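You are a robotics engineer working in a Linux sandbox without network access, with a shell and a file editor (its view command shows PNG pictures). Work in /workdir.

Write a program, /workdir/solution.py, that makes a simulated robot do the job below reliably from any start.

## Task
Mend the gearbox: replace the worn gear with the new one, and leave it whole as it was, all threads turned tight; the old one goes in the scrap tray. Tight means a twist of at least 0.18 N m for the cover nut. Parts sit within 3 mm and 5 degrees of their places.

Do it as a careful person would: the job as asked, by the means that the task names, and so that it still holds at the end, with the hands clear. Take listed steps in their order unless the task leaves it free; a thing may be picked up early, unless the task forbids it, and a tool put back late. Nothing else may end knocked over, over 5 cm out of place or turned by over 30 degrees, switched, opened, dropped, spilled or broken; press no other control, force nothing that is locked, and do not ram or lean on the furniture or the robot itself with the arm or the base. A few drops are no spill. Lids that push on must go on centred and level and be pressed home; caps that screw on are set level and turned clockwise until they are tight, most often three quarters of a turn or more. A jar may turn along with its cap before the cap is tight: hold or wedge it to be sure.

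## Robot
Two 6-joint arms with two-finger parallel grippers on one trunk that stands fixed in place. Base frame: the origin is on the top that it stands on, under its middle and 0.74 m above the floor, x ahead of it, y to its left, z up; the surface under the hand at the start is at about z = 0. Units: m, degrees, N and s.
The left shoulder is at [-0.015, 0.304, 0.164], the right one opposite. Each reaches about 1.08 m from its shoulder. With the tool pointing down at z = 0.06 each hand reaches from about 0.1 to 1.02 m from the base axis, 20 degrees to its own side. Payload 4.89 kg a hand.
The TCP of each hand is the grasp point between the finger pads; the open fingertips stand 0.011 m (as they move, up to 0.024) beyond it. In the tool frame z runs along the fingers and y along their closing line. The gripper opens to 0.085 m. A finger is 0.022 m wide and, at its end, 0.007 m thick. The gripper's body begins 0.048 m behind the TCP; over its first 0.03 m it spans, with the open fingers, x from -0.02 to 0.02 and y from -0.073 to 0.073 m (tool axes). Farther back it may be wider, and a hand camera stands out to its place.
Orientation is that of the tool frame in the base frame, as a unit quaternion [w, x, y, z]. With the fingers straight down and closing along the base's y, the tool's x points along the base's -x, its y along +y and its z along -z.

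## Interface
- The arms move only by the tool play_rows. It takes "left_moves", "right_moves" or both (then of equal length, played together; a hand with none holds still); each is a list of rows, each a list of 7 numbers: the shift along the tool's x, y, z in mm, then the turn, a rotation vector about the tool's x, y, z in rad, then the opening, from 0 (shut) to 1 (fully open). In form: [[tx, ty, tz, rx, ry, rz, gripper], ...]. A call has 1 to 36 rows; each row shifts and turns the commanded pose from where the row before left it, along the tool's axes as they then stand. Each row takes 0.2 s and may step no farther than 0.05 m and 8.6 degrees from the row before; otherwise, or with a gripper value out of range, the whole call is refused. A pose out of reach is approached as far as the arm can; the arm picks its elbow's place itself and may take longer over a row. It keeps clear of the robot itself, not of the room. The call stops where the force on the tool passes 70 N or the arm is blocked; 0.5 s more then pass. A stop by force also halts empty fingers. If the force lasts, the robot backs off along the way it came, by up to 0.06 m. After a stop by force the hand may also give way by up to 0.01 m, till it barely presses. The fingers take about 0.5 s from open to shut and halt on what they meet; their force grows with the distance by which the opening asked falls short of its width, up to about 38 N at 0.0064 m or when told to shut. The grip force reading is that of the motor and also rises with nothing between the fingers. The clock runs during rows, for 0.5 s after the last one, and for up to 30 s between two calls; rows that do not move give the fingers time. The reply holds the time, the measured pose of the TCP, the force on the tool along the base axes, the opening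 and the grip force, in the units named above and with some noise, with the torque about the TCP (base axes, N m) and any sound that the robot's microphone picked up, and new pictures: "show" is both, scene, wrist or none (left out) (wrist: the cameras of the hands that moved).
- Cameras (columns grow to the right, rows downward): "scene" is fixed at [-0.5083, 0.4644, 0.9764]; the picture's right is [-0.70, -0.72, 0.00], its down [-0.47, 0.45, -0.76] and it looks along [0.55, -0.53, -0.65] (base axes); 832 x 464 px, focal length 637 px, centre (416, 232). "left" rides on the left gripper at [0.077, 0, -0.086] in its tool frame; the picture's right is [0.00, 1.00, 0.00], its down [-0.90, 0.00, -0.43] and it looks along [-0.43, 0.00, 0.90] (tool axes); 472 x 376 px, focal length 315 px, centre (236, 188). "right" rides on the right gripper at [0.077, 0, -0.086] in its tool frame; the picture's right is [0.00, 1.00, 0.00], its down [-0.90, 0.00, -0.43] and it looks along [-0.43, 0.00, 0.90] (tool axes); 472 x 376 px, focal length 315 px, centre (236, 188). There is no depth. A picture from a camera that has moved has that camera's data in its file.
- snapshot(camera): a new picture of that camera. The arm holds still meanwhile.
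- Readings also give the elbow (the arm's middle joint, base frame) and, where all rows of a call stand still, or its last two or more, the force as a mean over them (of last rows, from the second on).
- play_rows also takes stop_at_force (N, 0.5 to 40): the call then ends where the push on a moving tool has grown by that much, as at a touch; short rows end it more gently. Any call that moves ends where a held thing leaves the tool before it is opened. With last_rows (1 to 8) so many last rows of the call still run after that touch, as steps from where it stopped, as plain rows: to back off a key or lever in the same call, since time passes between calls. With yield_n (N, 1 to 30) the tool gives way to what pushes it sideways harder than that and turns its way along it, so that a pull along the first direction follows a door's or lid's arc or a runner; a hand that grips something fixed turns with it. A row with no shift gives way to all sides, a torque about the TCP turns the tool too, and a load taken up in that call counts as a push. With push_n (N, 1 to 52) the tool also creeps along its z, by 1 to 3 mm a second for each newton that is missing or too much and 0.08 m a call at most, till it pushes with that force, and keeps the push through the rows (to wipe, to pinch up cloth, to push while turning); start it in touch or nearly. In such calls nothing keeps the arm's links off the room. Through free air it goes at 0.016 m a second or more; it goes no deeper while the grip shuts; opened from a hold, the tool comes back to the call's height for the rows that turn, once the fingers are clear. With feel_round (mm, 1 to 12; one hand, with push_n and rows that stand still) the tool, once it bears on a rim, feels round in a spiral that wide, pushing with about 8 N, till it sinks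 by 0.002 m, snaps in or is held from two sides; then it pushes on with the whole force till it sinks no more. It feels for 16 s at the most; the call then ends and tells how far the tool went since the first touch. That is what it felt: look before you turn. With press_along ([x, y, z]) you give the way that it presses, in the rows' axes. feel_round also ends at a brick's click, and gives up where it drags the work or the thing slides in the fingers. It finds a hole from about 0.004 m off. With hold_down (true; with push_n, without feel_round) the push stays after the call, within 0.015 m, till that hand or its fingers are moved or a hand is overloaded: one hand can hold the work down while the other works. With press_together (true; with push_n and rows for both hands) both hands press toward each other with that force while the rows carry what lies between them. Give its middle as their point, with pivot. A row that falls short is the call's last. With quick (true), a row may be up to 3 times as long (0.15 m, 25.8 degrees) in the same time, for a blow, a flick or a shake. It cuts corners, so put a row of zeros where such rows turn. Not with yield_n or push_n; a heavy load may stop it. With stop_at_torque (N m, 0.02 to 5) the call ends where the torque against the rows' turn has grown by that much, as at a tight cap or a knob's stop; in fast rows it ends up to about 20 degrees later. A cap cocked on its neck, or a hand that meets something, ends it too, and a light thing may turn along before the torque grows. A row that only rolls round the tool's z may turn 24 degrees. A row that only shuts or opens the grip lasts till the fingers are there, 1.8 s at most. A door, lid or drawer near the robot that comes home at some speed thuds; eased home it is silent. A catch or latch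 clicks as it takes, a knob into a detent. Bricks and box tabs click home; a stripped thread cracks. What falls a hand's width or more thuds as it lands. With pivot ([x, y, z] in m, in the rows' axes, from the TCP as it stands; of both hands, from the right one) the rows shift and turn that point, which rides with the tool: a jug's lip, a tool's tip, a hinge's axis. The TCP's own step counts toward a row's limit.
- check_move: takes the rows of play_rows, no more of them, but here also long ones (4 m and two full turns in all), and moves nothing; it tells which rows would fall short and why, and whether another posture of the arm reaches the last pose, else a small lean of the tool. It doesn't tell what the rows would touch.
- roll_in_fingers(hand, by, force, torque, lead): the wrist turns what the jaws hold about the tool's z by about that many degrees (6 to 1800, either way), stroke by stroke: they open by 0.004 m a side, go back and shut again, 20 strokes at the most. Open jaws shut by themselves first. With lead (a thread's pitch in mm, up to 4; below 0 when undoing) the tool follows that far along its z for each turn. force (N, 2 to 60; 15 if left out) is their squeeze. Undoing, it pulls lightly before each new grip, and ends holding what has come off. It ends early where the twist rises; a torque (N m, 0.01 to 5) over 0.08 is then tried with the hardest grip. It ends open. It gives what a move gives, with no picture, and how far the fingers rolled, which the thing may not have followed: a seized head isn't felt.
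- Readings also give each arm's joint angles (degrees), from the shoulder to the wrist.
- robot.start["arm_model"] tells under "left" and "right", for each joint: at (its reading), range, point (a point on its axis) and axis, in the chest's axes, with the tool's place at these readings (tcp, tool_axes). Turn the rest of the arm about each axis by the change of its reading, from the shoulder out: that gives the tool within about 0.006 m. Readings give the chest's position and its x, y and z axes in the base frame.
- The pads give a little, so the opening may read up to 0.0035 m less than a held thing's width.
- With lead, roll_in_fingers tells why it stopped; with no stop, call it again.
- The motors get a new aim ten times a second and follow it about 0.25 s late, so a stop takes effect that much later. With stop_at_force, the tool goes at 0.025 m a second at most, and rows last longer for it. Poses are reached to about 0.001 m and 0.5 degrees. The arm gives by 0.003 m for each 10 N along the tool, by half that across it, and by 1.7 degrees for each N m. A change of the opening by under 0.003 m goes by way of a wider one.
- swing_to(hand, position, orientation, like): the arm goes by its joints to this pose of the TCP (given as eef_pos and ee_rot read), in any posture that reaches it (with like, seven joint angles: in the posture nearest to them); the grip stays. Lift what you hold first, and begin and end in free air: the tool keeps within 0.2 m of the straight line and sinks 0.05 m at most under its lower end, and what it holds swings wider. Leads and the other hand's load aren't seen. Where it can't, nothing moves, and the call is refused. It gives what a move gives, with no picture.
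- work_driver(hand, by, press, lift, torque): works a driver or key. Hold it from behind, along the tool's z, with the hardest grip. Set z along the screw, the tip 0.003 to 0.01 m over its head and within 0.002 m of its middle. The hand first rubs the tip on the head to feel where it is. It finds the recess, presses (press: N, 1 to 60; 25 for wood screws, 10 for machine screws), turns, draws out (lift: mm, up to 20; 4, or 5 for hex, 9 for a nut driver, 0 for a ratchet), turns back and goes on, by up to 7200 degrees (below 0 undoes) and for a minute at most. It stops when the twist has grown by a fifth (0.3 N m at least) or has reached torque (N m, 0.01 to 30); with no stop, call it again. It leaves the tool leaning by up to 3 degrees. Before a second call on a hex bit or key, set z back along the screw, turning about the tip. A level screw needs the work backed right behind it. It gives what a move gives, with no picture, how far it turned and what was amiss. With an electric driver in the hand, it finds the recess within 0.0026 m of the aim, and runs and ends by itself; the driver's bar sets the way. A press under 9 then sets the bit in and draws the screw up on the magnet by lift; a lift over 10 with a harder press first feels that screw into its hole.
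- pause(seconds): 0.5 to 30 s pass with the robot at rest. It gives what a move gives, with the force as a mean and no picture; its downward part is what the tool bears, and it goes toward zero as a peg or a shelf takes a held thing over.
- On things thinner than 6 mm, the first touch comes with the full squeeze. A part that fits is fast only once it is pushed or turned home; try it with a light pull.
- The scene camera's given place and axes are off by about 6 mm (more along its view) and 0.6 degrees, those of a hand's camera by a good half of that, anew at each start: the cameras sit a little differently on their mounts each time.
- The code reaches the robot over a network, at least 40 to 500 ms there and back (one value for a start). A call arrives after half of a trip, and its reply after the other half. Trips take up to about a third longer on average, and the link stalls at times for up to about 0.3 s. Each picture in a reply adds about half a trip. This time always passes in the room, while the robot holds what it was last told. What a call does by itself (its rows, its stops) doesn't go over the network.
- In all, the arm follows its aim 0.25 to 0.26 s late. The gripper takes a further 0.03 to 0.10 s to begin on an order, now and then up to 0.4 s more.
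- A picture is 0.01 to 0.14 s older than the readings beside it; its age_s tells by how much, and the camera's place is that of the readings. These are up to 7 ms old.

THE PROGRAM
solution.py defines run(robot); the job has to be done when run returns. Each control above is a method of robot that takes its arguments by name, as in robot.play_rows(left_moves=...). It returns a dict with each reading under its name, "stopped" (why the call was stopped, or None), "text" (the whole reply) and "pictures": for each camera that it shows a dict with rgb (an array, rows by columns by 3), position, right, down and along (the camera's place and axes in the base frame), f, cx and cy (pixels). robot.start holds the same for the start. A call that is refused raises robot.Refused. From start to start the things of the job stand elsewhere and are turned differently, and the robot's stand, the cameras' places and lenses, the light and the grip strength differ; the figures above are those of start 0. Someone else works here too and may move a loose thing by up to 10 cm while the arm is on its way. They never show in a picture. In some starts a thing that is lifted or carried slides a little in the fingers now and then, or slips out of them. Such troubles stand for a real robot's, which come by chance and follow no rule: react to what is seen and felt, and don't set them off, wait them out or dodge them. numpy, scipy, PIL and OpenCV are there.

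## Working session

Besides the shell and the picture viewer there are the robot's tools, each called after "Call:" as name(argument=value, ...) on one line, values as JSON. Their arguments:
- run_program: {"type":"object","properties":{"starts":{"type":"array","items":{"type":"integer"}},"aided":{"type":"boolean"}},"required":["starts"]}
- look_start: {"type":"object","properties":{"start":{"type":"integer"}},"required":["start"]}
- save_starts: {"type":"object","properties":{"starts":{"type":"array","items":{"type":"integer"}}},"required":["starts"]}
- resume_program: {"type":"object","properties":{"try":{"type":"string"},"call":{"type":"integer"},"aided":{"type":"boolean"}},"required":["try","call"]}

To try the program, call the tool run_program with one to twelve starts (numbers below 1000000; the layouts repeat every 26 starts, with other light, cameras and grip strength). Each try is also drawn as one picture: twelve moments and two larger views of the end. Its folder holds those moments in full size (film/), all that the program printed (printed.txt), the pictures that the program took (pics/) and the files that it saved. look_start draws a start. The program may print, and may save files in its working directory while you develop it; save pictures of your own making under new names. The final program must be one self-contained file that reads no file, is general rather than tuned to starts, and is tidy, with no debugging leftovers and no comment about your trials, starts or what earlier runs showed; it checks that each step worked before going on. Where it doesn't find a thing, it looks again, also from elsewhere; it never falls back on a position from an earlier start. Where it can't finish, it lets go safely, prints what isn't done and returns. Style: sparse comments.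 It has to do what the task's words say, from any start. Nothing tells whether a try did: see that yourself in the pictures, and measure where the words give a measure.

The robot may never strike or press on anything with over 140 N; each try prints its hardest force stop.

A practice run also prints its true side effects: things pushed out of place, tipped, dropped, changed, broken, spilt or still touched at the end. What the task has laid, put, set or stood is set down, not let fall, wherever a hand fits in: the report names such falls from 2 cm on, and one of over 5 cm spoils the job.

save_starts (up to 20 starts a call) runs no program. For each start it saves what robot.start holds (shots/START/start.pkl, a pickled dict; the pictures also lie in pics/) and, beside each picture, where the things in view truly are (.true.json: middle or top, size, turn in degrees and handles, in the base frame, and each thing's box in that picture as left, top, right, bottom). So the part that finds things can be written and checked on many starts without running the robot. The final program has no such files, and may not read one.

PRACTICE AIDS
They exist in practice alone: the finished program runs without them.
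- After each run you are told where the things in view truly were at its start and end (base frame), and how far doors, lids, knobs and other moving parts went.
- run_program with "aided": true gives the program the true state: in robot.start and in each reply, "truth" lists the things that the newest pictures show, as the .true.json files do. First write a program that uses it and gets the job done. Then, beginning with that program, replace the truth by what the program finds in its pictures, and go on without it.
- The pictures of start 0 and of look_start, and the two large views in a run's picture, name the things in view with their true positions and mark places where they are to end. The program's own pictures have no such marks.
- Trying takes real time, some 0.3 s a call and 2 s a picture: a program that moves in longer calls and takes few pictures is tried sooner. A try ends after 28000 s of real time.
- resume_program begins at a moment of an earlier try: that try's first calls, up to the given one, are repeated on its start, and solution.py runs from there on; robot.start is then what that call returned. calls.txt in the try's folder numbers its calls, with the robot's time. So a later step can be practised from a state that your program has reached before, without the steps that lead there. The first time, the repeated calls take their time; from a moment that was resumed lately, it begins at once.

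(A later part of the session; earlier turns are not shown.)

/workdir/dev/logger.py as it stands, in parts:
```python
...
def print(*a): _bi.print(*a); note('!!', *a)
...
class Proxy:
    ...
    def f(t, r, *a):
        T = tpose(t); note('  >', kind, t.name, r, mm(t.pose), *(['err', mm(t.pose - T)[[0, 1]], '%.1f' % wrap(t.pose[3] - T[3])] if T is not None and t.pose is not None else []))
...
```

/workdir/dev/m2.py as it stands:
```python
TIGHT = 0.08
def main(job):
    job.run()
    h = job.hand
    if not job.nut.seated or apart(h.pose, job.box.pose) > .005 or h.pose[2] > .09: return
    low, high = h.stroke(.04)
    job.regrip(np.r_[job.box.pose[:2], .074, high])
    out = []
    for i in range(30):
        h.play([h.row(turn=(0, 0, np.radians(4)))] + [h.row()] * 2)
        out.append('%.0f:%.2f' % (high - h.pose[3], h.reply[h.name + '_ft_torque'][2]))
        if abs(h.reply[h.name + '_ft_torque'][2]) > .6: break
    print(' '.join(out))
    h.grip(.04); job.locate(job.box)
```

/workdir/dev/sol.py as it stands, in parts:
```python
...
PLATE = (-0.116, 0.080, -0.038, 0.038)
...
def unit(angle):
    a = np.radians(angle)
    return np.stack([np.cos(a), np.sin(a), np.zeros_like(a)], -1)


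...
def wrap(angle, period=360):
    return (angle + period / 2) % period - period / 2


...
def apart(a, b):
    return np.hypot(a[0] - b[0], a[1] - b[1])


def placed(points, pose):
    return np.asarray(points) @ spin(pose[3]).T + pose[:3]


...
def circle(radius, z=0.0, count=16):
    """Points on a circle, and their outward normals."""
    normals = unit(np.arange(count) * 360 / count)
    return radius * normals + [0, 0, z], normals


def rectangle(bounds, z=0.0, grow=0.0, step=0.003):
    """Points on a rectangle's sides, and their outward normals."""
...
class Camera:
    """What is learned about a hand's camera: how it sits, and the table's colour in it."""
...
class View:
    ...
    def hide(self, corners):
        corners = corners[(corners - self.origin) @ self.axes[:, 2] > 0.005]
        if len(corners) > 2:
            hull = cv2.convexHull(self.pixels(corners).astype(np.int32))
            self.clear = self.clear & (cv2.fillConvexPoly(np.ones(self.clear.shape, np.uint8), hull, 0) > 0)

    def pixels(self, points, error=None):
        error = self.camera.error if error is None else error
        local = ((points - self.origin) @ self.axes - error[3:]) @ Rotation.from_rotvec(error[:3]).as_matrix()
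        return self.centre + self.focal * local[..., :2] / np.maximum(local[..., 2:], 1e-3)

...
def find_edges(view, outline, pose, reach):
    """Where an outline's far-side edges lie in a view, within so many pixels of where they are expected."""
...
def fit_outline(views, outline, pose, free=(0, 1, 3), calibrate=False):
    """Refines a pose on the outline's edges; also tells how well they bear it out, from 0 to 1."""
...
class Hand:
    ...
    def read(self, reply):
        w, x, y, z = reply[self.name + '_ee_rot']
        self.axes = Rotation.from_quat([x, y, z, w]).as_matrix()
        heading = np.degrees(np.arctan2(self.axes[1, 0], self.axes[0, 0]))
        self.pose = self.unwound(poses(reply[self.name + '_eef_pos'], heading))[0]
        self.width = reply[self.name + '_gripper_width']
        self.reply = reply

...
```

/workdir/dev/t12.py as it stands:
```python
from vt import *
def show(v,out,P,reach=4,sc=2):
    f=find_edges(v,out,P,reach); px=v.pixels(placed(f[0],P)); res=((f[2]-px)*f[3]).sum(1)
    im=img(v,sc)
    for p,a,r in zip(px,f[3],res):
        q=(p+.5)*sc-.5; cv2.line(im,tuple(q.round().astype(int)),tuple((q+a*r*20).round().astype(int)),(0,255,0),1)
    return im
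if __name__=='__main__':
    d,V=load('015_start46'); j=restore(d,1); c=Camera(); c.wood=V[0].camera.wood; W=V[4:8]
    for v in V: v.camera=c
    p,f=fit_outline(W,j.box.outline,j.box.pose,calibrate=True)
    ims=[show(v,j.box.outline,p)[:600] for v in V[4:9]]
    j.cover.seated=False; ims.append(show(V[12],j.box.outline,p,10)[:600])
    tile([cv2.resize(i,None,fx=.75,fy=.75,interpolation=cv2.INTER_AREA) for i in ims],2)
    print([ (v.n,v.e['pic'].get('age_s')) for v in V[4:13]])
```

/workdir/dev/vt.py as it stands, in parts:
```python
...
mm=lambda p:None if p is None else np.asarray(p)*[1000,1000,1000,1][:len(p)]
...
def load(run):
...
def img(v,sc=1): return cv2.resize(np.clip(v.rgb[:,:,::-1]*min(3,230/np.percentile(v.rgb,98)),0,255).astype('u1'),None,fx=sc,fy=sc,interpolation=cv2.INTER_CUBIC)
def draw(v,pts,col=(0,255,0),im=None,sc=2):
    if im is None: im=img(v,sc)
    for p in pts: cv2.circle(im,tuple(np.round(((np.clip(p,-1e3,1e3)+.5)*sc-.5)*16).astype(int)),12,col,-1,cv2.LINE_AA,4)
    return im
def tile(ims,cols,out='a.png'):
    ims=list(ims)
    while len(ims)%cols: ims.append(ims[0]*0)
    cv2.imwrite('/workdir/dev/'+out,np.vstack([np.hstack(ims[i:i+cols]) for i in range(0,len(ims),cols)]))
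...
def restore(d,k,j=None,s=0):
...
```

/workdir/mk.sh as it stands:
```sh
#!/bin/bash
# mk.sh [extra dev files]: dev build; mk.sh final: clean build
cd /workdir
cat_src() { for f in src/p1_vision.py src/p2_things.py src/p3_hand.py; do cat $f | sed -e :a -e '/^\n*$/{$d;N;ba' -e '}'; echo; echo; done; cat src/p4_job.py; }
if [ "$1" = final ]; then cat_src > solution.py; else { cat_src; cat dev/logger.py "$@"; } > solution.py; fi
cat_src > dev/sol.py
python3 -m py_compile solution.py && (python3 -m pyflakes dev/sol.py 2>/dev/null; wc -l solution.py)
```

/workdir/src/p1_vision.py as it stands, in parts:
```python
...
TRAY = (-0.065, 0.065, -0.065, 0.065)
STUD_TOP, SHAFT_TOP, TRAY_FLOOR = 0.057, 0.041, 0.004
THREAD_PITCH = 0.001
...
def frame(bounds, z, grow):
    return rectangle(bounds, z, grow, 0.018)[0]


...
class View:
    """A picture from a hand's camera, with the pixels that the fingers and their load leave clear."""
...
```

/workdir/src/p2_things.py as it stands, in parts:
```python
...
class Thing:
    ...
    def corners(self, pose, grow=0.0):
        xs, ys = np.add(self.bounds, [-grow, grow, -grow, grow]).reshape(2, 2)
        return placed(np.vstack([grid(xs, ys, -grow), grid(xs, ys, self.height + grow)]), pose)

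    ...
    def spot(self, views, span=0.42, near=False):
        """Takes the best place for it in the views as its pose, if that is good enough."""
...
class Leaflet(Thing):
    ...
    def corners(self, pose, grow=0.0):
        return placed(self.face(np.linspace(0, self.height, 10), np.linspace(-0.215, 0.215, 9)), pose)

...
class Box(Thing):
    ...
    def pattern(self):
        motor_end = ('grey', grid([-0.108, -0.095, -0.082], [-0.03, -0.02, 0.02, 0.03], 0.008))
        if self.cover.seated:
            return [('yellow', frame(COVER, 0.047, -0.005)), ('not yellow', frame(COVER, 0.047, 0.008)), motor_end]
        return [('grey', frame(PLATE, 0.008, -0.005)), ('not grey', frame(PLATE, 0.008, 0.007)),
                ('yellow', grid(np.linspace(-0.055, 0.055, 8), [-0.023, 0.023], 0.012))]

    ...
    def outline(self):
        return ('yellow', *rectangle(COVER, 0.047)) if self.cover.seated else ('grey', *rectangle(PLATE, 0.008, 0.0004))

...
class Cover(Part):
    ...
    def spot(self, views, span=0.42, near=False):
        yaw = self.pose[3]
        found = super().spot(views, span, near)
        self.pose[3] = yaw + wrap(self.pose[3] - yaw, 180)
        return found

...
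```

```bash
cd /workdir; cut -c1-250 runs/016_start46/trace.txt | sed -n '/STEP put_on idler/,$p' | grep -v "match\|teeth"; echo; cut -c1-200 runs/016_start33/trace.txt | sed -n '/STEP discard/,$p' | head -50
```

```text
== STEP put_on idler after call 186 clock 314.8
approach idler gearbox
use right
locate idler
   #188 317s r r4 show=wrist [182.3  30.1  99.6] az-179.9 t0.1 F [0.5, 0.3, -0.4] T 0.0 w85.3 
  > measure idler True [123.8  29.8   0.    0. ] err [-0.2 -1.2] 85.0
   #190 319s r r3 show=wrist [181.5  30.   99.5] az-179.9 t0.1 F [-0.4, 0.2, 0.1] T -0.01 w85.3 
  > measure idler True [124.2  29.6   0.    0. ] err [ 0.2 -1.4] 85.0
   #192 322s r r6  [125.   28.4  55. ] az179.8 t0.3 F [0.2, 0.5, -0.1] T -0.02 w26.0 
grasp idler
   #193 323s r r1 stop_at=6 [124.2  29.5  39.6] az179.8 t0.2 F [0.1, -0.6, -1.0] T -0.01 w25.5 
   #194 325s r r8 push_n=3 [124.5  30.   31.8] az179.7 t0.2 F [-0.04, 0.32, -0.12] T 0.02 w25.5 
   #195 326s r r3 push_n=3 [124.2  29.8  28.8] az179.8 t0.2 F [0.05, 0.09, 0.18] T -0.02 w25.5 
   #196 328s r r3 push_n=3 [124.3  30.2  25.2] az179.8 t0.2 F [-0.06, 0.24, 0.08] T -0.01 w25.5 
   #197 329s r r2  [124.3  30.2  25.2] az179.7 t0.2 F [-0.24, -0.13, -0.25] T 0.0 w0.1 
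!! Trouble: the fingers missed the idler.
recover
   #198 330s r r2  [124.3  30.2  25.1] az179.8 t0.2 F [0.13, 0.14, -0.28] T 0.02 w14.0 
   #199 334s r r4 stop_at=9 [124.1  30.6  99.9] az179.7 t0.4 F [-0.3, -0.2, 0.3] T 0.02 w14.0 
approach idler gearbox
use right
locate idler
   #201 335s r r4 show=wrist [181.4  29.7  99.5] az179.8 t0.2 F [-1.3, -0.6, 0.1] T 0.02 w85.2 
  > measure idler False [124.2  29.6   0.    0. ] err [ 66.2 -26.4] 84.0
   #203 338s r r10 show=wrist [153.6 -20.6 101. ] az120.3 t0.2 F [-0.1, 1.1, -0.7] T 0.01 w85.2 
  > measure idler False [124.2  29.6   0.    0. ] err [ 66.2 -26.4] 84.0
survey 
   #205 342s r r8 show=wrist [158.2  61.  381.7] az90.2 t0.3 F [0.3, -0.8, -0.1] T 0.02 w0.1 
   #207 345s r r13 show=wrist [160.6  59.4 379. ] az180.0 t0.5 F [0.6, -0.1, -0.3] T -0.02 w0.1 
   #209 348s r r13 show=wrist [159.7  60.1 380.8] az-89.8 t0.5 F [0.1, 0.4, -1.0] T 0.0 w0.1 
   #211 352s r r13 show=wrist [159.8  60.3 379.2] az0.1 t0.2 F [0.3, -0.2, -1.0] T 0.02 w0.1 
  > spot leaflet True [150.  16.   0. 351.] err [-1.2 -5.4] 0.0
  > spot idler True [58. 56.  0.  0.] err [-0.  0.] 84.0
   #213 357s r r13 show=wrist [ 58.  112.7  99. ] az-90.2 t0.4 F [0.6, 0.5, 0.4] T 0.0 w84.9 
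  > measure idler True [58.2 54.3  0.   0. ] err [ 0.2 -1.7] 84.0
   #215 363s r r23  [58.9 54.7 55.4] az59.7 t0.4 F [0.5, 0.4, -0.6] T 0.01 w26.5 
grasp idler
   #216 364s r r1 stop_at=6 [57.8 55.2 40.8] az59.7 t0.1 F [0.6, 0.3, -1.4] T 0.01 w26.5 
   #217 365s r r1  [57.8 54.4 39.2] az59.6 t0.1 F [-0.2, 1.2, 1.1] T 0.01 w26.5 
   #218 367s r r7 push_n=3 [57.9 54.6 32. ] az59.6 t0.1 F [-0.13, 0.11, 0.04] T 0.0 w26.5 
   #219 368s r r3 push_n=3 [57.9 54.7 31.6] az59.7 t0.0 F [-0.14, -0.67, 2.52] T -0.01 w26.5 
   #220 370s r r2  [57.9 54.9 32.2] az59.7 t0.0 F [-0.49, -1.03, 5.32] T 0.02 w15.5 
lift idler
   #221 371s r r1 stop_at=9 [57.7 53.8 40.5] az59.7 t0.0 F [0.5, 0.8, -0.1] T -0.03 w15.5 
insert idler
locate gearbox
   #223 375s r r33 show=wrist [154.2  11.1 117.5] az-46.2 t0.2 F [0.3, -0.6, -0.1] T 0.02 w0.0 stopped in row 17 (right hand): the held thing left the tool; the commanded pose is now the measured one
!! Trouble: the idler slipped out of the fingers.
recover
   #224 376s r r2  [154.2  11.1 117.5] az-46.2 t0.2 F [0.34, 0.11, -0.09] T -0.01 w26.0 
locate gearbox
   #226 380s r r18 show=wrist [273.1 -45.8 139.7] az-179.5 t0.2 F [0.9, -0.2, -0.1] T -0.01 w85.2 
    outline 0.86
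  > measure gearbox True [224.  -36.4   0.  270.7] err [-0.3 -1.4] -0.3
approach idler gearbox
use right
locate idler
   #228 382s r r4 show=wrist [211.   12.2 101.1] az-179.9 t0.3 F [0.1, 0.2, -0.7] T 0.04 w85.2 
  > measure idler True [124.5  24.    0.    0. ] err [-0.5 -1. ] 178.0
   #230 384s r r2 show=wrist [180.9  22.4  99.4] az-179.9 t0.2 F [-0.1, 0.5, -0.1] T 0.01 w85.2 
  > measure idler True [124.9  23.6   0.    0. ] err [-0.1 -1.4] 178.0
   #232 386s r r6  [125.9  23.7  54.5] az-180.0 t0.5 F [-0.3, -0.1, 0.1] T -0.01 w26.3 
grasp idler
   #233 388s r r1 stop_at=6 [124.5  24.   39.4] az-179.9 t0.3 F [-0.1, -0.3, 0.4] T 0.02 w26.3 
   #234 388s r r1  [124.6  24.   39.4] az-180.0 t0.4 F [-0.1, -0.4, -0.2] T 0.02 w26.3 
   #235 390s r r8 push_n=3 [125.7  23.7  31.7] az-180.0 t0.4 F [-0.05, 0.01, 0.08] T -0.02 w26.3 
   #236 392s r r3 push_n=3 [125.7  23.7  31.7] az-179.9 t0.3 F [0.02, -0.6, 2.55] T -0.03 w26.3 
   #237 393s r r2  [125.8  24.1  32.2] az-179.9 t0.1 F [-0.54, -0.64, 6.08] T 0.02 w15.9 
lift idler
   #238 394s r r1 stop_at=9 [124.3  22.5  39.4] az-179.9 t0.3 F [-0.3, 0.2, 0.2] T -0.02 w15.9 
insert idler
locate gearbox
   #240 397s r r10 show=wrist [274.7 -46.  140.4] az-179.4 t0.3 F [0.5, -0.1, -0.6] T -0.03 w15.9 
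    outline 0.86
  > measure gearbox True [224.4 -36.1   0.  270.7] err [ 0.1 -1.1] -0.3
   #242 400s r r10  [223.9 -35.9  97.2] az120.8 t0.2 F [0.0, 0.5, 0.2] T -0.01 w15.9 
   #243 400s r r1  [225.  -36.   95.3] az120.3 t0.3 F [-0.1, 0.2, -0.5] T -0.01 w15.9 
   #244 401s r r1  [223.9 -36.9  96.6] az120.8 t0.3 F [0.0, -0.8, -0.2] T -0.02 w15.9 
   #245 402s r r1  [225.1 -36.9  95.3] az121.3 t0.5 F [-1.0, 0.1, -1.3] T 0.01 w15.9 
   #246 405s r r14 push_n=4.0,yield_n=1 [225.3 -37.3  89.2] az121.3 t0.5 F [-0.23, -0.24, 2.42] T 0.01 w15.9 
   #247 413s r r2 push_n=6,feel_ro=4 [223.3 -35.8  60.2] az121.3 t1.1 F [0.23, -0.21, 3.13] T -0.03 w15.9 the right tool went since the first touch: [-0.0019, 0.0013, -0.029] | stopped in row 2 (right hand): it sank and bears again, or is held from t
   #248 414s r r6 push_n=4.0,yield_n=1 [223.3 -35.7  60.2] az121.3 t0.9 F [-0.9, -0.9, 4.24] T -0.01 w15.9 
   #249 416s r r2  [223.3 -35.7  60.2] az121.3 t1.1 F [0.08, -0.48, -0.05] T 0.0 w25.5 
locate gearbox
   #251 419s r r10 show=wrist [273.8 -46.  138.8] az-179.5 t0.4 F [-0.1, -0.4, 0.0] T 0.01 w85.0 
    outline 0.86
  > measure gearbox True [224.6 -36.    0.  270.7] err [ 0.2 -1. ] -0.3
  > in_seat idler False
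!! Trouble: the idler is not in its seat.
recover
locate gearbox
   #253 420s r r2 show=wrist [273.3 -46.2 139.3] az-179.1 t0.3 F [1.1, -0.8, 0.5] T 0.0 w85.0 
    outline 0.86
  > measure gearbox True [224.2 -36.1   0.  270.7] err [-0.1 -1.1] -0.3
  > in_seat idler True
== STEP put_on cover after call 253 clock 420.1
approach cover gearbox
use right
locate cover
   #255 422s r r7 show=wrist [369.2 163.2 106. ] az179.8 t0.3 F [0.6, -1.1, -0.5] T 0.01 w85.0 
    outline 1.00
  > measure cover True [309.7 160.7   0.  270.2] err [-0.3 -0.3] 0.2
   #257 426s r r15  [310.2 160.2  46.4] az90.5 t0.1 F [-0.1, -1.1, 0.1] T 0.0 w70.4 
grasp cover
   #258 428s r r1 stop_at=6 [309.4 161.2  31.8] az90.6 t0.1 F [0.9, 0.0, 0.2] T -0.05 w70.4 
   #259 428s r r1  [310.  160.1  22.9] az90.6 t0.1 F [0.4, -0.5, -0.2] T 0.0 w70.4 
   #260 429s r r1  [308.8 160.   23.1] az90.0 t0.1 F [0.0, -0.5, -1.0] T 0.01 w70.4 
   #261 430s r r1  [310.1 161.2  23. ] az90.6 t0.6 F [0.6, 0.8, -0.6] T 0.0 w70.4 
   #262 431s r r1  [309.6 161.3  23. ] az90.6 t0.1 F [-0.3, -0.3, 0.2] T 0.04 w70.4 
   #263 432s r r2  [309.6 161.3  23.2] az90.6 t0.2 F [-0.08, 0.06, 0.32] T 0.02 w56.1 
lift cover
   #264 434s r r1 stop_at=9 [309.6 160.3  32.6] az90.6 t0.2 F [-0.5, -0.7, -1.2] T -0.02 w56.1 
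insert cover
locate gearbox
   #266 436s r r16 show=wrist [300.8 112.  110.4] az111.6 t0.4 F [-0.3, 0.5, 0.6] T 0.02 w0.0 stopped in row 8 (right hand): the held thing left the tool; the commanded pose is now the measured one
!! Trouble: the cover slipped out of the fingers.
recover
   #267 437s r r2  [300.8 112.1 110.2] az111.5 t0.4 F [0.07, 0.32, -0.22] T -0.01 w70.2 
locate gearbox
   #269 440s r r10 show=wrist [273.5 -46.4 140.8] az-179.1 t0.2 F [0.0, -0.9, 0.0] T -0.02 w85.0 
    outline 0.86
  > measure gearbox True [224.4 -36.2   0.  270.7] err [ 0.1 -1.2] -0.3
approach cover gearbox
!! Trouble: the cover is out of reach.
recover
approach cover gearbox
!! Trouble: the cover is out of reach.
recover
approach cover gearbox
!! Trouble: the cover is out of reach.
recover
approach cover gearbox
!! Trouble: the cover is out of reach.
recover
approach cover gearbox
!! Trouble: the cover is out of reach.
!! Not done: put on the cover; put on the cover nut; tighten the cover nut.
!! clock 439.9 calls 269 cpu 29

== STEP discard worn gear after call 122 clock 196.5
approach worn gear scrap tray
use right
   #124 202s l r22  [268.4   0.6 418.5] az179.9 t0.3 F [0.4, 0.0, 0.2] T -0.01 w85.1 
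   #125 205s l r13  [ -7.5 161.6 707.4] az179.9 t0.1 F [0.8, 0.3, -0.1] T 0.01 w85.1 
survey 
   #126 208s r r13  [266.6  -0.1 418.1] az180.0 t0.2 F [1.2, -1.1, 0.1] T 0.05 w85.2 
   #128 212s r r13 show=wrist [162.6  59.4 381.6] az90.0 t0.5 F [-0.3, 0.1, 0.5] T -0.01 w0.1 
   #130 215s r r13 show=wrist [159.5  59.4 379.6] az-179.9 t0.5 F [-0.2, -0.2, 0.1] T -0.02 w0.1 
   #132 219s r r13 show=wrist [160.6  60.4 379.8] az-90.3 t0.1 F [0.2, 0.8, -0.3] T -0.01 w0.1 
   #134 222s r r13 show=wrist [160.6  60.8 380.6] az0.3 t0.2 F [-0.6, 0.0, 0.1] T -0.03 w0.1 
    match 0.68
  > spot leaflet True [ 70.  12.   0. 183.] err [ 4.5 17.8] 2.0
calibrate
survey 
   #136 227s r r2 show=wrist [160.   59.2 380. ] az-0.2 t0.1 F [-0.5, -0.3, 0.2] T -0.02 w0.1 
   #138 230s r r13 show=wrist [159.9  59.7 379.6] az-89.7 t0.3 F [0.1, -0.4, 0.3] T -0.04 w0.1 
   #140 233s r r13 show=wrist [160.2  60.  379.3] az-180.0 t0.3 F [-0.1, 0.1, -0.9] T 0.02 w0.1 
   #142 237s r r13 show=wrist [159.9  60.4 380.2] az89.8 t0.4 F [0.8, 0.3, -0.4] T -0.01 w0.1 
    match 0.68
  > spot leaflet True [ 70.  12.   0. 183.] err [ 4.5 17.8] 2.0
    match 0.84
  > spot cover True [ 170. -196.    0.   95.] err [2. 3.] 6.0
!! Trouble: the right camera could not be checked.
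recover
approach worn gear scrap tray
use right
calibrate
survey 
   #144 242s r r2 show=wrist [160.3  59.6 380.4] az89.8 t0.5 F [-0.6, 0.5, 0.5] T -0.04 w0.1 
   #146 246s r r13 show=wrist [159.8  59.5 380.9] az179.9 t0.5 F [-0.2, 1.1, -0.2] T 0.0 w0.1 
   #148 249s r r13 show=wrist [159.8  59.4 380. ] az-89.8 t0.3 F [0.2, 0.4, -0.4] T 0.01 w0.1 
   #150 252s r r13 show=wrist [160.2  59.3 379.6] az0.1 t0.4 F [-0.2, 0.3, -0.1] T 0.01 w0.1 
    match 0.67
  > spot leaflet True [ 70.  12.   0. 183.] err [ 4.5 17.8] 2.0
    match 0.83
  > spot cover True [ 170. -196.    0.   95.] err [2. 3.] 6.0
!! Trouble: the right camera could not be checked.
recover
approach worn gear scrap tray
use right
calibrate
survey 
   #152 257s r r2 show=wrist [160.   60.1 379.4] az-0.0 t0.4 F [-0.8, 0.4, -1.4] T 0.02 w0.1 
   #154 261s r r13 show=wrist [159.6  60.8 379.7] az-90.2 t0.4 F [-0.3, -0.1, 0.1] T 0.0 w0.1 
   #156 264s r r13 show=wrist [160.4  60.3 380.3] az-179.8 t0.2 F [0.1, 0.0, 0.8] T 0.0 w0.1 
   #158 267s r r13 show=wrist [159.9  59.3 380.2] az89.9 t0.6 F [0.2, -0.5, -0.5] T -0.01 w0.1 
    match 0.68
  > spot leaflet True [ 70.  12.   0. 183.] err [ 4.5 17.8] 2.0
    match 0.84
```

```bash
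cd /workdir/dev; cat > t14.py <<'EOF'
from t12 import *
ims=[]
d,V=load('016_start27'); j=restore(d,3); j.cover.seated=False
P=np.array([.1347,.083,0,265.0])
for v in V:
    if v.n in (109,207,196):
        if v.e['load']: v.hide(j.cover.corners(v.e['tool']-[0,0,j.cover.hold,0],.004))
        im=show(v,j.box.outline,P,5); im[~cv2.resize(v.clear.astype('u1'),None,fx=2,fy=2).astype(bool)]//=2; ims.append(im)
d,V=load('016_start46')
for v in V:
    if v.n==190:
        c=np.array([.1242,.031,.008]); im=draw(v,v.pixels(c+circle(.0198,0,40)[0]),sc=6); x,y=(v.pixels(c)*6).astype(int); y=max(y,376); ims.append(im[y-376:y+376,x-472:x+472])
print([v.n for v in V],[i.shape for i in ims])
tile([cv2.resize(i,None,fx=.85,fy=.85,interpolation=cv2.INTER_AREA) for i in ims],2)
EOF
python3 t14.py
```

```text
[7, 9, 11, 13, 15, 17, 19, 21, 23, 91, 107, 125, 127, 129, 131, 133, 135, 137, 139, 150, 157, 159, 165, 174, 186, 188, 190, 201, 203, 205, 207, 209, 211, 213, 226, 228, 230, 240, 251, 253, 255, 269] [(752, 944, 3), (752, 944, 3), (752, 944, 3)]
```

View /workdir/dev/a.png

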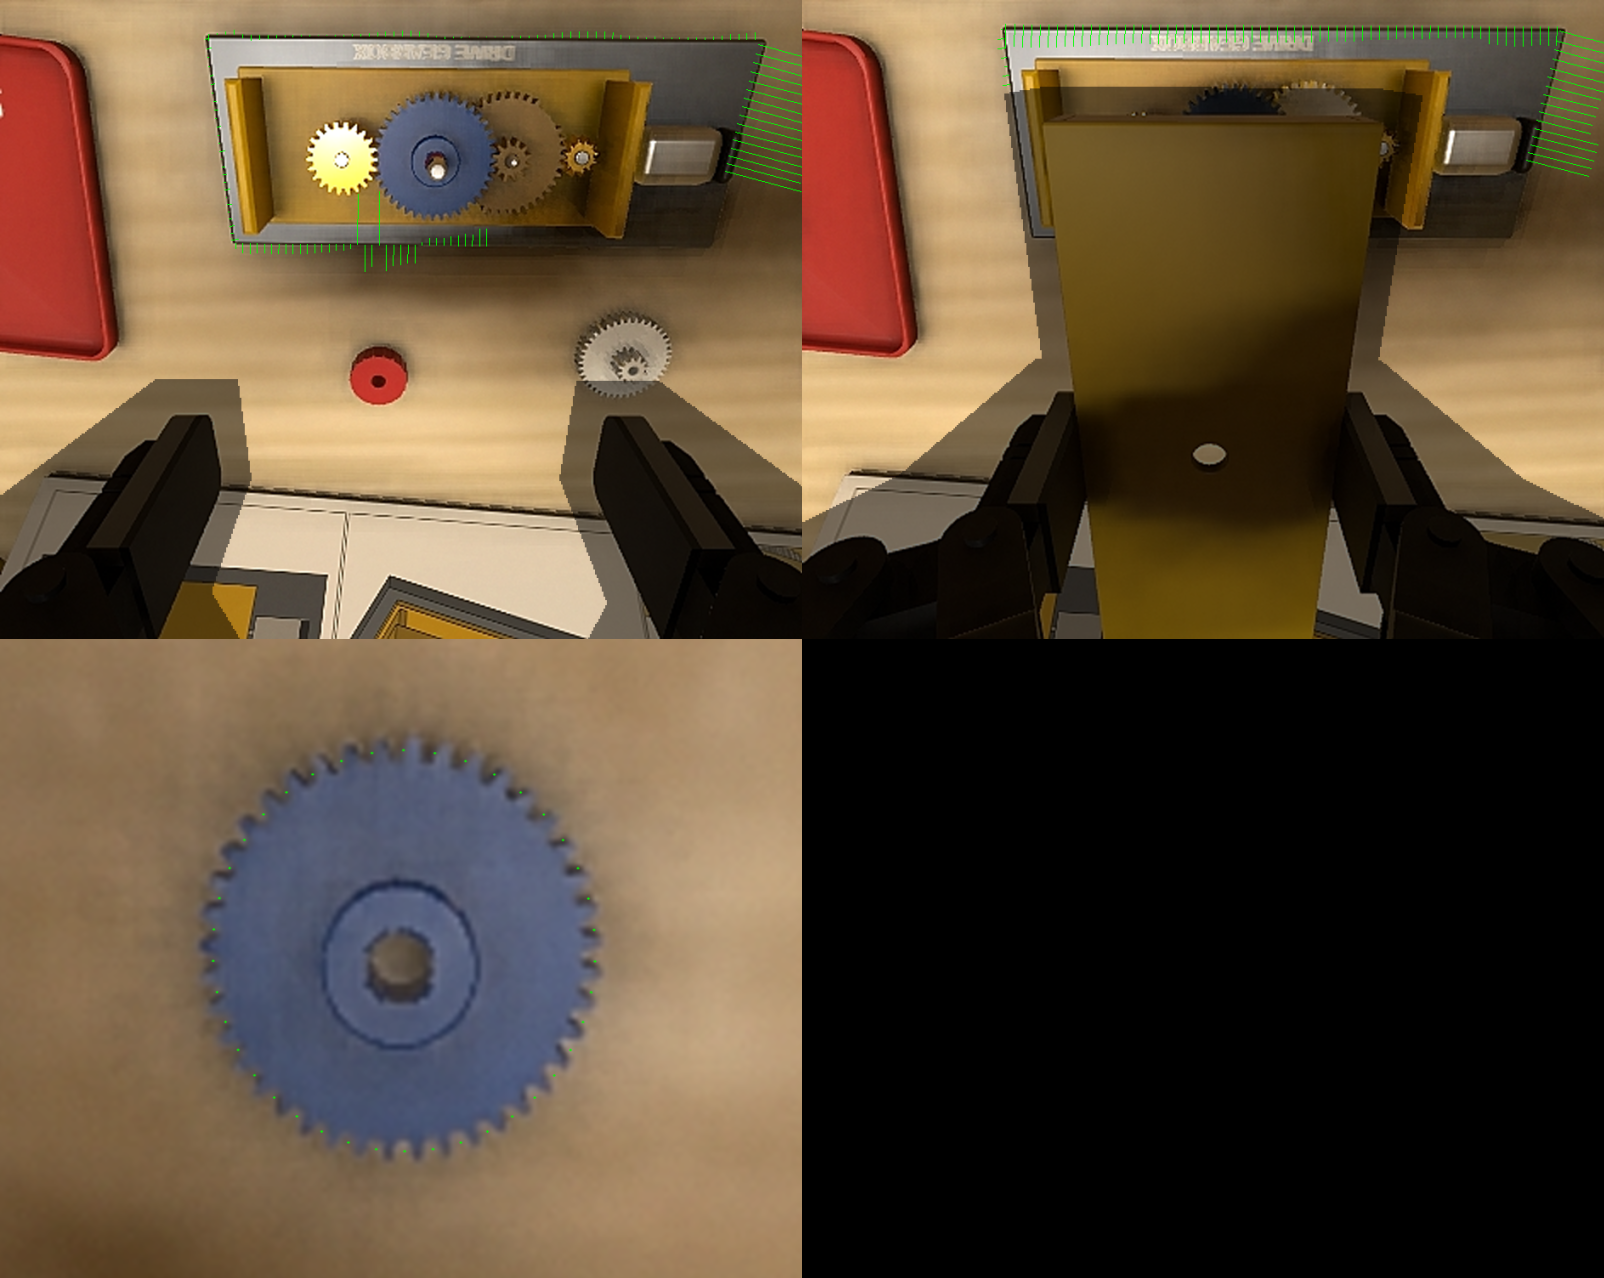

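```bash
cd /workdir/dev; cat > t15.py <<'EOF'
from vt import *
import vt
# plate side residuals (mm), with the box pose taken from the last closed-cover measure
for run in ('016_start27','016_start46','016_start33'):
    d,V=load(run); j=restore(d,3); P=restore(d,2).box.pose; j.cover.seated=False
    for v in V:
        if abs(v.e['tool'][2]-.14)>.005 or v.n<=d['states'][3][0] or apart(v.origin,P)>.04 or v.e['load'] in('cover','cover nut') or (run.endswith('27') and v.n>210): continue
        out=('grey',*rectangle(PLATE,.008))
        p,n,e,a,_=find_edges(v,out,P,7); px=v.pixels(placed(p,P)); k=((v.pixels(placed(p+.001*n,P))-px)*a).sum(1)
        res=((e-px)*a).sum(1)/k
        print(run,v.n,v.e['hand'][0],'hd%4.0f'%wrap(v.heading-P[3]),' '.join('%5.2f(%2d)'%(np.median(res[m]) if m.any() else np.nan,m.sum()) for m in [n@unit(90*i)>.9 for i in range(4)]))
EOF
python3 t15.py
```

```text
016_start27 109 l hd -90 -0.35(25) -0.42(35)  4.10(14)  0.85(65)
016_start27 127 l hd -90 -0.50(25) -0.23(35)  4.04(15)  0.35(65)
016_start27 158 l hd -90 -0.20(25)  0.03(34)  3.55(16)  0.72(65)
016_start27 168 l hd -90  0.00(25)  0.05(36)  3.58(15)  0.40(65)
016_start27 185 l hd -90 -0.19(25)  0.11(33)  3.72(15)  0.33(65)
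016_start27 197 l hd -91 -0.25(25) -0.39(37)  3.82(15)  0.52(65)
016_start46 107 r hd -90  1.23(25)  0.45(65)  1.65(25)  0.56(65)
016_start46 139 l hd -90  1.06(25)  0.74(65)  2.55(25)  0.58(65)
016_start46 174 r hd -90  1.35(25)  0.69(65)  1.72(25)  0.53(65)
016_start46 186 r hd -90  1.41(25)  0.71(65)  1.51(25)  0.37(65)
016_start46 226 r hd -90  1.65(25)  0.09(65)  1.23(25)  0.98(65)
016_start46 240 r hd -90  1.28(25)  0.41(65)  1.41(25)  0.56(65)
016_start46 251 r hd -90  1.29(25)  0.74(65)  1.74(25)  0.49(65)
016_start46 253 r hd -90  1.21(25)  0.11(65)  1.60(25)  0.71(65)
016_start46 269 r hd -90  1.46(25)  0.43(65)  1.53(25)  0.67(65)
016_start33 106 l hd -76  1.29(21)  0.87(50)  1.96(25)  0.21(42)
```

```bash
cd /workdir/dev; cat > t16.py <<'EOF'
from vt import *
rows=[]
for run,n in (('016_start27',109),('016_start46',107),('016_start33',106)):
    d,V=load(run); P=restore(d,2).box.pose; v=[v for v in V if v.n==n][0]
    s=.00015; xs=np.arange(-.13,.095,s); ys=np.arange(-.047,.047,s)
    G=np.stack([*np.meshgrid(xs,ys),np.full((len(ys),len(xs)),.008)],-1); px=v.pixels(placed(G.reshape(-1,3),P)).reshape(len(ys),len(xs),2)
    im=cv2.remap(img(v),px[...,0].astype('f4'),px[...,1].astype('f4'),cv2.INTER_CUBIC)
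    for p in rectangle(PLATE,0,0,.006)[0]: cv2.circle(im,(int(round((p[0]-xs[0])/s)),int(round((p[1]-ys[0])/s))),1,(0,255,0),-1)
    rows.append(im)
cv2.imwrite('a.png',np.vstack(rows))
EOF
python3 t16.py
```

```text
(no output)
```

View /workdir/dev/a.png

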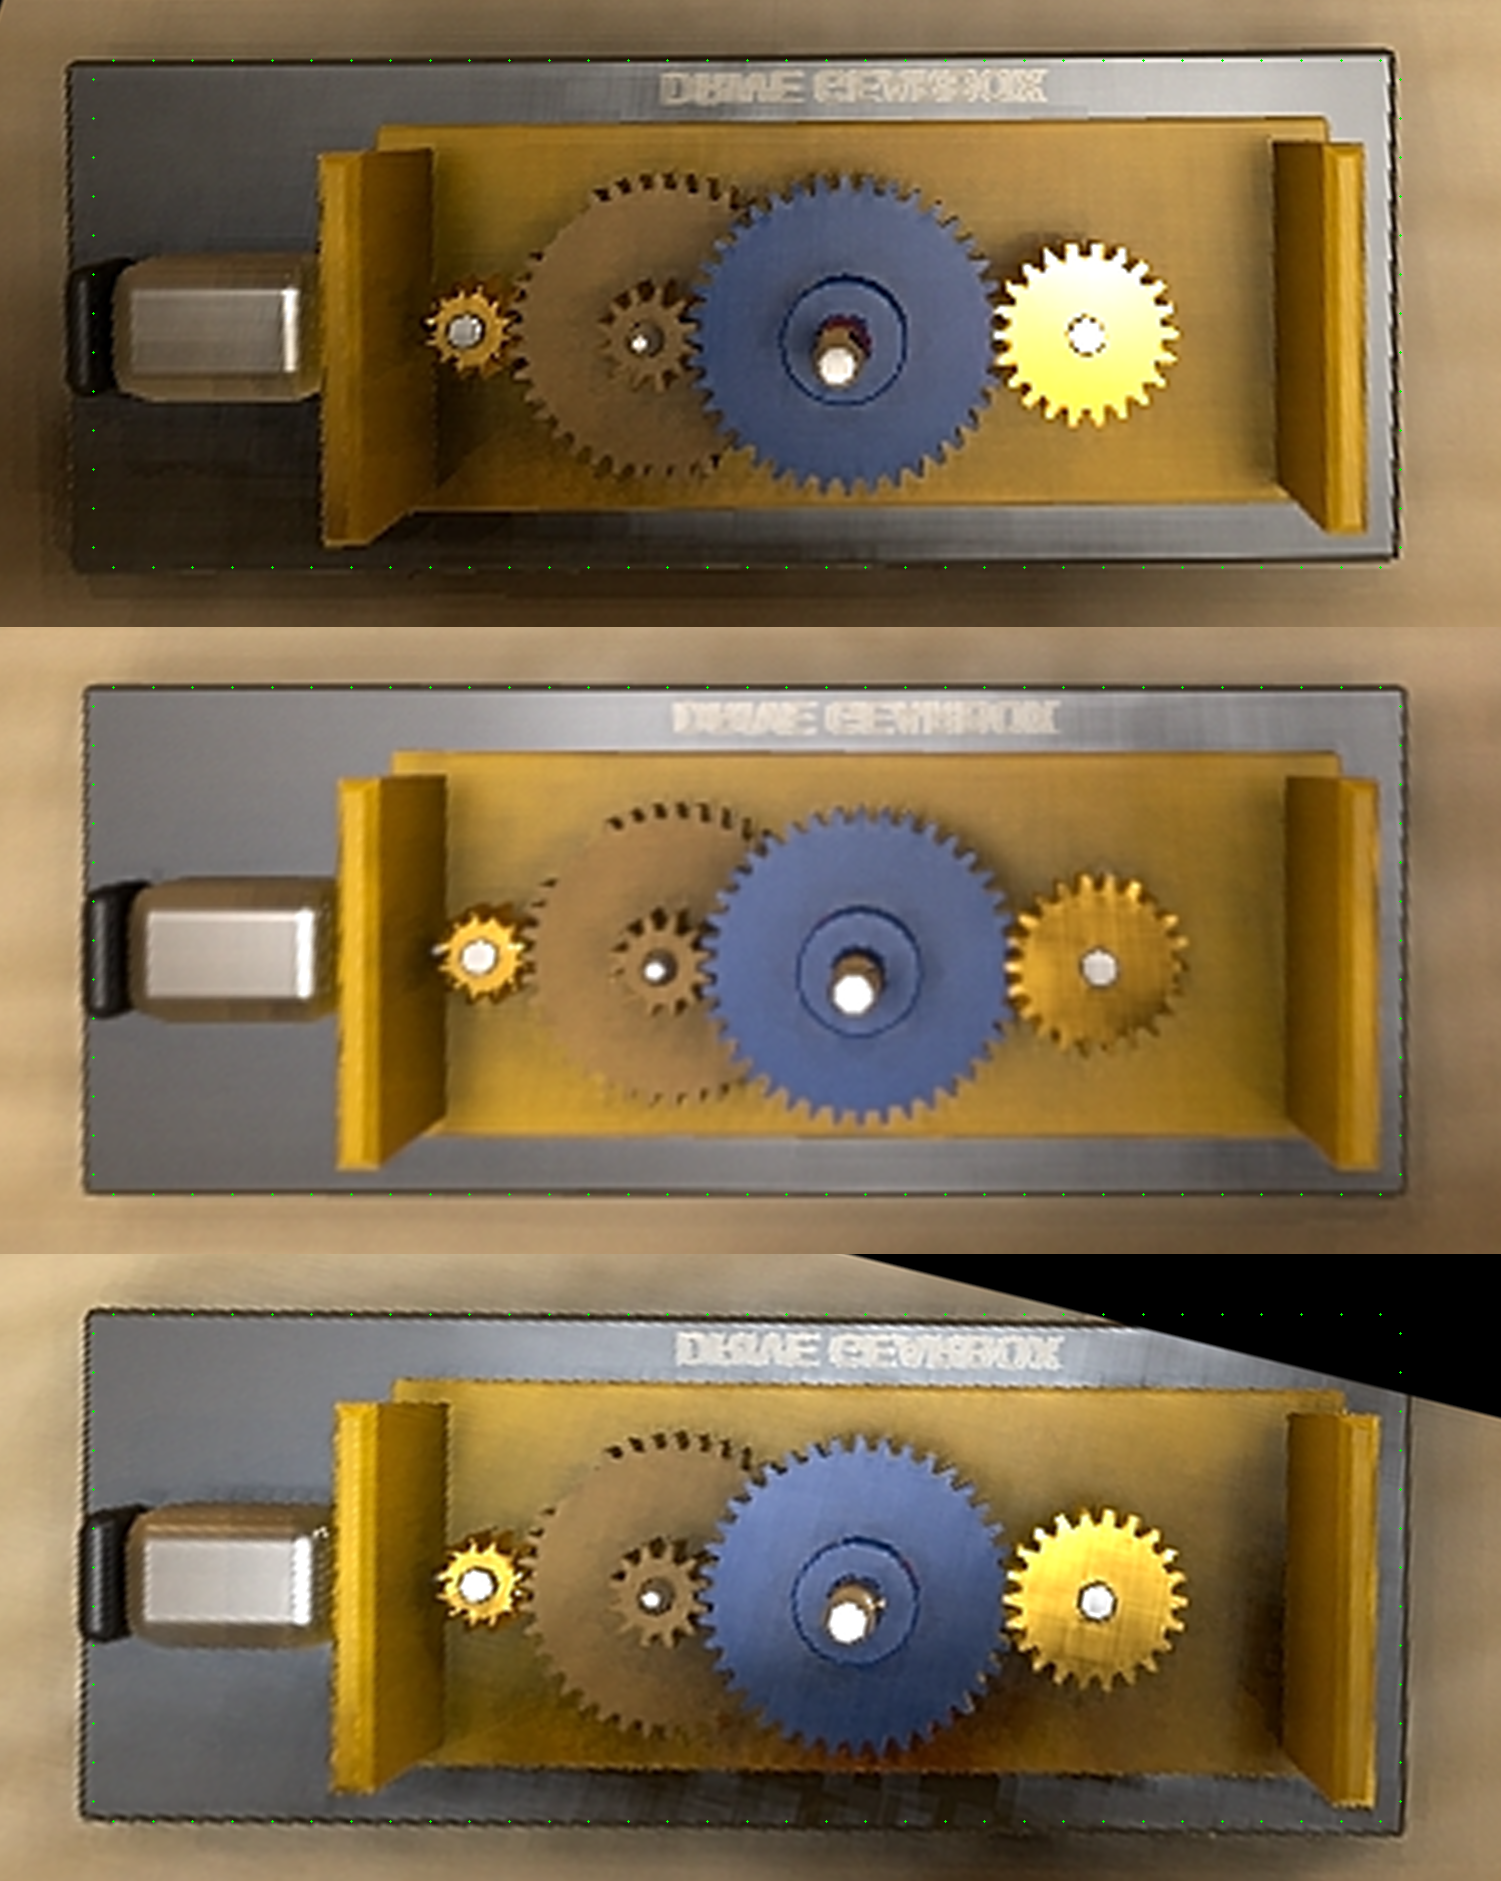

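```bash
cd /workdir/dev; python3 - <<'EOF'
from vt import *
d,V=load('016_start27')
for k,t in d['truth'].items():
    if 'gear' in k or 'nut' in k: print({a:b for a,b in t.items() if a not in('box',)})
print([ (v.focal,v.centre) for v in V[:1]])
for r in ('016_start46','016_start33'):
    d,V=load(r); print(V[0].focal,V[-1].focal,V[0].centre)
v=V[5]; P=v.e['pic']; print(np.array(P['position'])*1000, v.origin*1000)
print([(np.array(v.e['pic']['position'])-v.origin)@v.axes*1000 for v in V[4:9]])
EOF
```

```text
{'name': 'gearbox housing', 'centre': [0.221, 0.078, 0.029], 'size': [0.196, 0.076, 0.057], 'yaw': -94.0, 'tilt': 0, 'foot_top_z': [0.0, 0.057]}
{'name': 'new gear', 'centre': [0.222, 0.086, 0.028], 'size': [0.04, 0.04, 0.018], 'yaw': 74.0, 'tilt': 0, 'foot_top_z': [0.019, 0.037]}
{'name': 'gearbox cover', 'centre': [0.22, 0.061, 0.04], 'size': [0.138, 0.056, 0.015], 'yaw': -94.0, 'tilt': 0, 'foot_top_z': [0.032, 0.047]}
{'name': 'cover nut', 'centre': [0.22, 0.06, 0.059], 'size': [0.026, 0.026, 0.014], 'yaw': -7.0, 'tilt': 0, 'foot_top_z': [0.052, 0.066]}
{'name': 'gearbox leaflet', 'centre': [0.415, 0.062, 0.133], 'size': [0.42, 0.193, 0.265], 'yaw': -100.0, 'tilt': 0, 'foot_top_z': [0.0, 0.265]}
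{'name': 'idler gear', 'centre': [0.135, 0.083, 0.035], 'size': [0.04, 0.04, 0.014], 'yaw': -96.0, 'tilt': 0, 'foot_top_z': [0.028, 0.042]}
{'name': 'worn gear', 'centre': [0.14, -0.116, 0.013], 'size': [0.04, 0.04, 0.018], 'yaw': -89.0, 'tilt': 0, 'foot_top_z': [0.004, 0.022]}
[(314.7, array([235.5, 187.5]))]
314.7 314.7 [235.5 187.5]
314.7 314.7 [235.5 187.5]
[119.7 -17.7 307.2] [120.3 -16.6 307.5]
[array([-1.2, -0.8,  0. ]), array([-1.1, -0.7, -0. ]), array([0.6, 0.9, 1. ]), array([0.8, 1.2, 0.8]), array([0.7, 1.3, 0.9])]
```

```bash
cd /workdir/dev; cat > t17.py <<'EOF'
from vt import *
np.set_printoptions(precision=2)
for run in ('016_start27','016_start46','016_start33'):
    d,V=load(run); W=V[4:8]; c=Camera(); c.wood=V[0].camera.wood; j=restore(d,1)
    for v in W: v.camera=c
    j.box.spot(W,.06,near=True); P,f=fit_outline(W,j.box.outline,j.box.pose,calibrate=True)
    print(run,mm(P),np.degrees(c.error[:3]),c.error[3:]*1000)
    for v in W:
      o=[]
      for out in (j.box.outline,('grey',*rectangle(PLATE,.008))):
        p,n,e,a,_=find_edges(v,out,P,6); px=v.pixels(placed(p,P)); k=((v.pixels(placed(p+.001*n,P))-px)*a).sum(1)
        res=((e-px)*a).sum(1)/k
        o.append(' '.join('%5.2f(%2d)'%(np.median(res[m]) if m.any() else np.nan,m.sum()) for m in [n@unit(90*i)>.9 for i in range(4)]))
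      print('   z%3.0f hd%4.0f'%(v.e['tool'][2]*1000,wrap(v.heading-P[3])),' | '.join(o))
EOF
python3 t17.py
```

```text
016_start27 [135.72  82.34   0.   265.49] [ 0.03  0.2  -0.3 ] [-1.99 -0.61  0.76]
   z140 hd  89  0.12(19)  0.04(46)  0.05(19)  0.07(46) |  1.24( 2)   nan( 0)  1.71(25)  0.76(11)
   z218 hd  89 -0.01(19)  0.14(46)  0.30(19)  0.18(46) |  0.53(25)   nan( 0)  1.88(25)  0.90(65)
   z222 hd -90 -0.01(19) -0.23(46)  0.64(19) -0.09(46) |  1.13( 4)  0.93(60)  1.03(19)  0.10(65)
   z140 hd -90  0.03(19)  0.30(46) -0.33(19)  0.09(46) |  1.01( 3)   nan( 0)  1.71(17)   nan( 0)
016_start46 [224.51 -35.16   0.   270.68] [-0.2   0.07  0.06] [ 2.38 -3.01  1.95]
   z141 hd  89 -0.04(19)  0.10(46)  0.03(19)  0.48(46) |  1.11( 2)   nan( 0)  2.02(25)  0.82(10)
   z221 hd  89 -0.01(19) -0.05(46)  0.00(19) -0.05(46) |  1.32( 4)  0.41(18)  1.08(25)  0.95(62)
   z219 hd -91  0.04(19) -0.19(46)  0.20(19) -0.15(46) |  1.77( 3)  1.37(33)  0.90(25)  0.21(65)
   z139 hd -91 -0.10(19) -0.04(46) -0.08(19) -0.03(46) |  1.27( 3)  0.95(11)  1.66(25)  0.12(49)
016_start33 [123.9   24.17   0.   107.32] [-0.3   0.01 -0.5 ] [-2.27  2.62  0.54]
   z142 hd  75  0.07(14) -0.15(23)  0.05(19) -0.14(46) |   nan( 0)  0.14(29)  1.89(25)  0.92(11)
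   z222 hd  75 -0.03(12)  0.04(13)  0.04(19)  0.02(46) |  0.96( 1)  0.43(20)  1.07(25)  0.65(65)
   z218 hd -79  0.04(15)  0.09(46)  0.24(19)  0.10(17) |  1.48( 1)  0.88(55)  0.99(25)  0.16(21)
   z140 hd -79  0.05(16) -0.01(46) -0.04(19) -0.00(25) |   nan( 0)  0.96(10)  1.67(25)  0.07(28)
```

```bash
cd /workdir; python3 - <<'EOF'
p='src/p2_things.py'; s=open(p).read()
s=s.replace("[-0.03, -0.02, 0.02, 0.03], 0.008))","[-0.03, -0.02, 0.02, 0.03], PLATE_TOP))")
s=s.replace("[('grey', frame(PLATE, 0.008, -0.005)), ('not grey', frame(PLATE, 0.008, 0.007)),","[('grey', frame(PLATE, PLATE_TOP, -0.005)), ('not grey', frame(PLATE, PLATE_TOP, 0.007)),")
s=s.replace("[-0.023, 0.023], 0.012))]","[-0.023, 0.023], 0.016))]")
s=s.replace("('grey', *rectangle(PLATE, 0.008, 0.0004))","('grey', *rectangle(PLATE, PLATE_TOP))")
open(p,'w').write(s)
p='src/p1_vision.py'; s=open(p).read()
s=s.replace("STUD_TOP, SHAFT_TOP, TRAY_FLOOR = 0.057, 0.041, 0.004","PLATE_TOP, SHAFT_TOP, STUD_TOP, TRAY_FLOOR = 0.012, 0.041, 0.057, 0.004")
open(p,'w').write(s)
EOF
./mk.sh dev/m2.py; cd dev; cat > t18.py <<'EOF'
from vt import *
import vt
t0=View.tint
def t1(v,name):
    if name!='grey': return t0(v,name)
    r,g,b=cv2.split(np.log(cv2.GaussianBlur(v.rgb,(0,0),.6)+8)); return 60*(b-r)
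def t2(v,name):
    if name!='grey': return t0(v,name)
    r,g,b=cv2.split(np.log(cv2.GaussianBlur(v.rgb,(0,0),.6)+8)); return -60*r
def t3(v,name):
    if name!='grey': return t0(v,name)
    r,g,b=cv2.split(np.log(cv2.GaussianBlur(v.rgb,(0,0),.6)+8)); return 60*(b-1.5*r)
for run in ('016_start27','016_start46','016_start33'):
    d,V=load(run); j=restore(d,3); P=restore(d,3).box.pose; j.cover.seated=False
    for v in V:
        if abs(v.e['tool'][2]-.14)>.005 or v.n<=d['states'][3][0] or apart(v.origin,P)>.04 or (run.endswith('27') and v.n>210): continue
        if v.e['load']=='cover': v.hide(j.cover.corners(v.e['tool']-[0,0,j.cover.hold,0],.004))
        o=[]
        for t in (t0,t1,t2,t3):
            View.tint=t; q,f=fit_outline([v],j.box.outline,P+[.002,-.002,0,1]); o.append('%5.1f %5.1f %5.1f f%.2f'%(*mm(q-P)[[0,1,3]],f))
        print(run,v.n,v.e['hand'][0],' | '.join(o),v.e['load'] or '')
EOF
python3 t18.py
```

```text
1206 solution.py
016_start27 109 l  -0.4   0.6  -0.1 f0.73 |  -0.4   0.6  -0.1 f0.73 |  -0.4   0.6  -0.1 f0.73 |  -0.3   0.4  -0.2 f0.75 
016_start27 127 l   0.0   0.7  -0.1 f0.71 |   0.1   0.6  -0.2 f0.75 |   0.1   0.6  -0.1 f0.71 |   0.1   0.4  -0.2 f0.78 
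016_start27 158 l  -0.1   0.3  -0.2 f0.78 |  -0.2   0.2  -0.2 f0.76 |  -0.1   0.2  -0.2 f0.78 |  -0.1   0.1  -0.2 f0.80 new gear
016_start27 168 l   0.1   0.1  -0.2 f0.76 |   0.1   0.1  -0.2 f0.73 |   0.1   0.1  -0.2 f0.76 |   0.2  -0.1  -0.2 f0.77 
016_start27 185 l   0.1   0.3  -0.2 f0.77 |   0.1   0.3  -0.2 f0.73 |   0.1   0.3  -0.2 f0.77 |   0.2   0.1  -0.2 f0.77 idler
016_start27 197 l   0.0   0.4  -0.1 f0.73 |  -0.0   0.4  -0.2 f0.77 |   0.0   0.4  -0.1 f0.74 |   0.1   0.2  -0.2 f0.79 
016_start27 207 l   0.1   0.2  -0.1 f0.77 |   0.0   0.1  -0.2 f0.73 |   0.1   0.2  -0.2 f0.77 |   0.1  -0.0  -0.2 f0.77 cover
016_start46 107 r   0.0   0.2   0.1 f1.00 |  -0.0   0.1   0.1 f0.99 |   0.0   0.1   0.1 f1.00 |   0.0   0.1   0.1 f1.00 
016_start46 139 l   0.1   0.6  -0.1 f1.00 |   0.1   0.6  -0.0 f0.98 |   0.1   0.6  -0.1 f1.00 |   0.1   0.5  -0.0 f0.99 
016_start46 174 r   0.1   0.2   0.1 f0.94 |   0.1   0.1   0.1 f0.97 |   0.2   0.1   0.1 f0.94 |   0.1   0.1   0.1 f1.00 new gear
016_start46 186 r   0.2   0.0   0.2 f1.00 |   0.1  -0.0   0.2 f0.98 |   0.1  -0.0   0.1 f1.00 |   0.1  -0.1   0.2 f1.00 
016_start46 226 r  -0.4  -0.3   0.1 f1.00 |  -0.4  -0.3   0.1 f0.98 |  -0.3  -0.3   0.1 f1.00 |  -0.4  -0.3   0.2 f1.00 
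016_start46 240 r   0.0   0.0   0.1 f1.00 |  -0.1  -0.0   0.2 f0.99 |   0.0  -0.0   0.2 f1.00 |  -0.0  -0.1   0.1 f1.00 idler
016_start46 251 r   0.2   0.2   0.1 f1.00 |   0.1   0.1   0.1 f0.99 |   0.2   0.1   0.1 f1.00 |   0.1   0.1   0.1 f1.00 
016_start46 253 r  -0.2   0.1   0.1 f1.00 |  -0.3   0.1   0.1 f0.98 |  -0.2   0.1   0.1 f1.00 |  -0.2   0.1   0.2 f1.00 
016_start46 269 r  -0.0  -0.0   0.1 f1.00 |  -0.0  -0.1   0.2 f0.99 |  -0.0  -0.1   0.1 f1.00 |  -0.0  -0.1   0.1 f1.00 
016_start33 106 l   0.0  -0.0   0.1 f0.89 |   0.1   0.0   0.1 f0.87 |   0.0  -0.0   0.1 f0.89 |   0.0  -0.0   0.1 f0.88 
```

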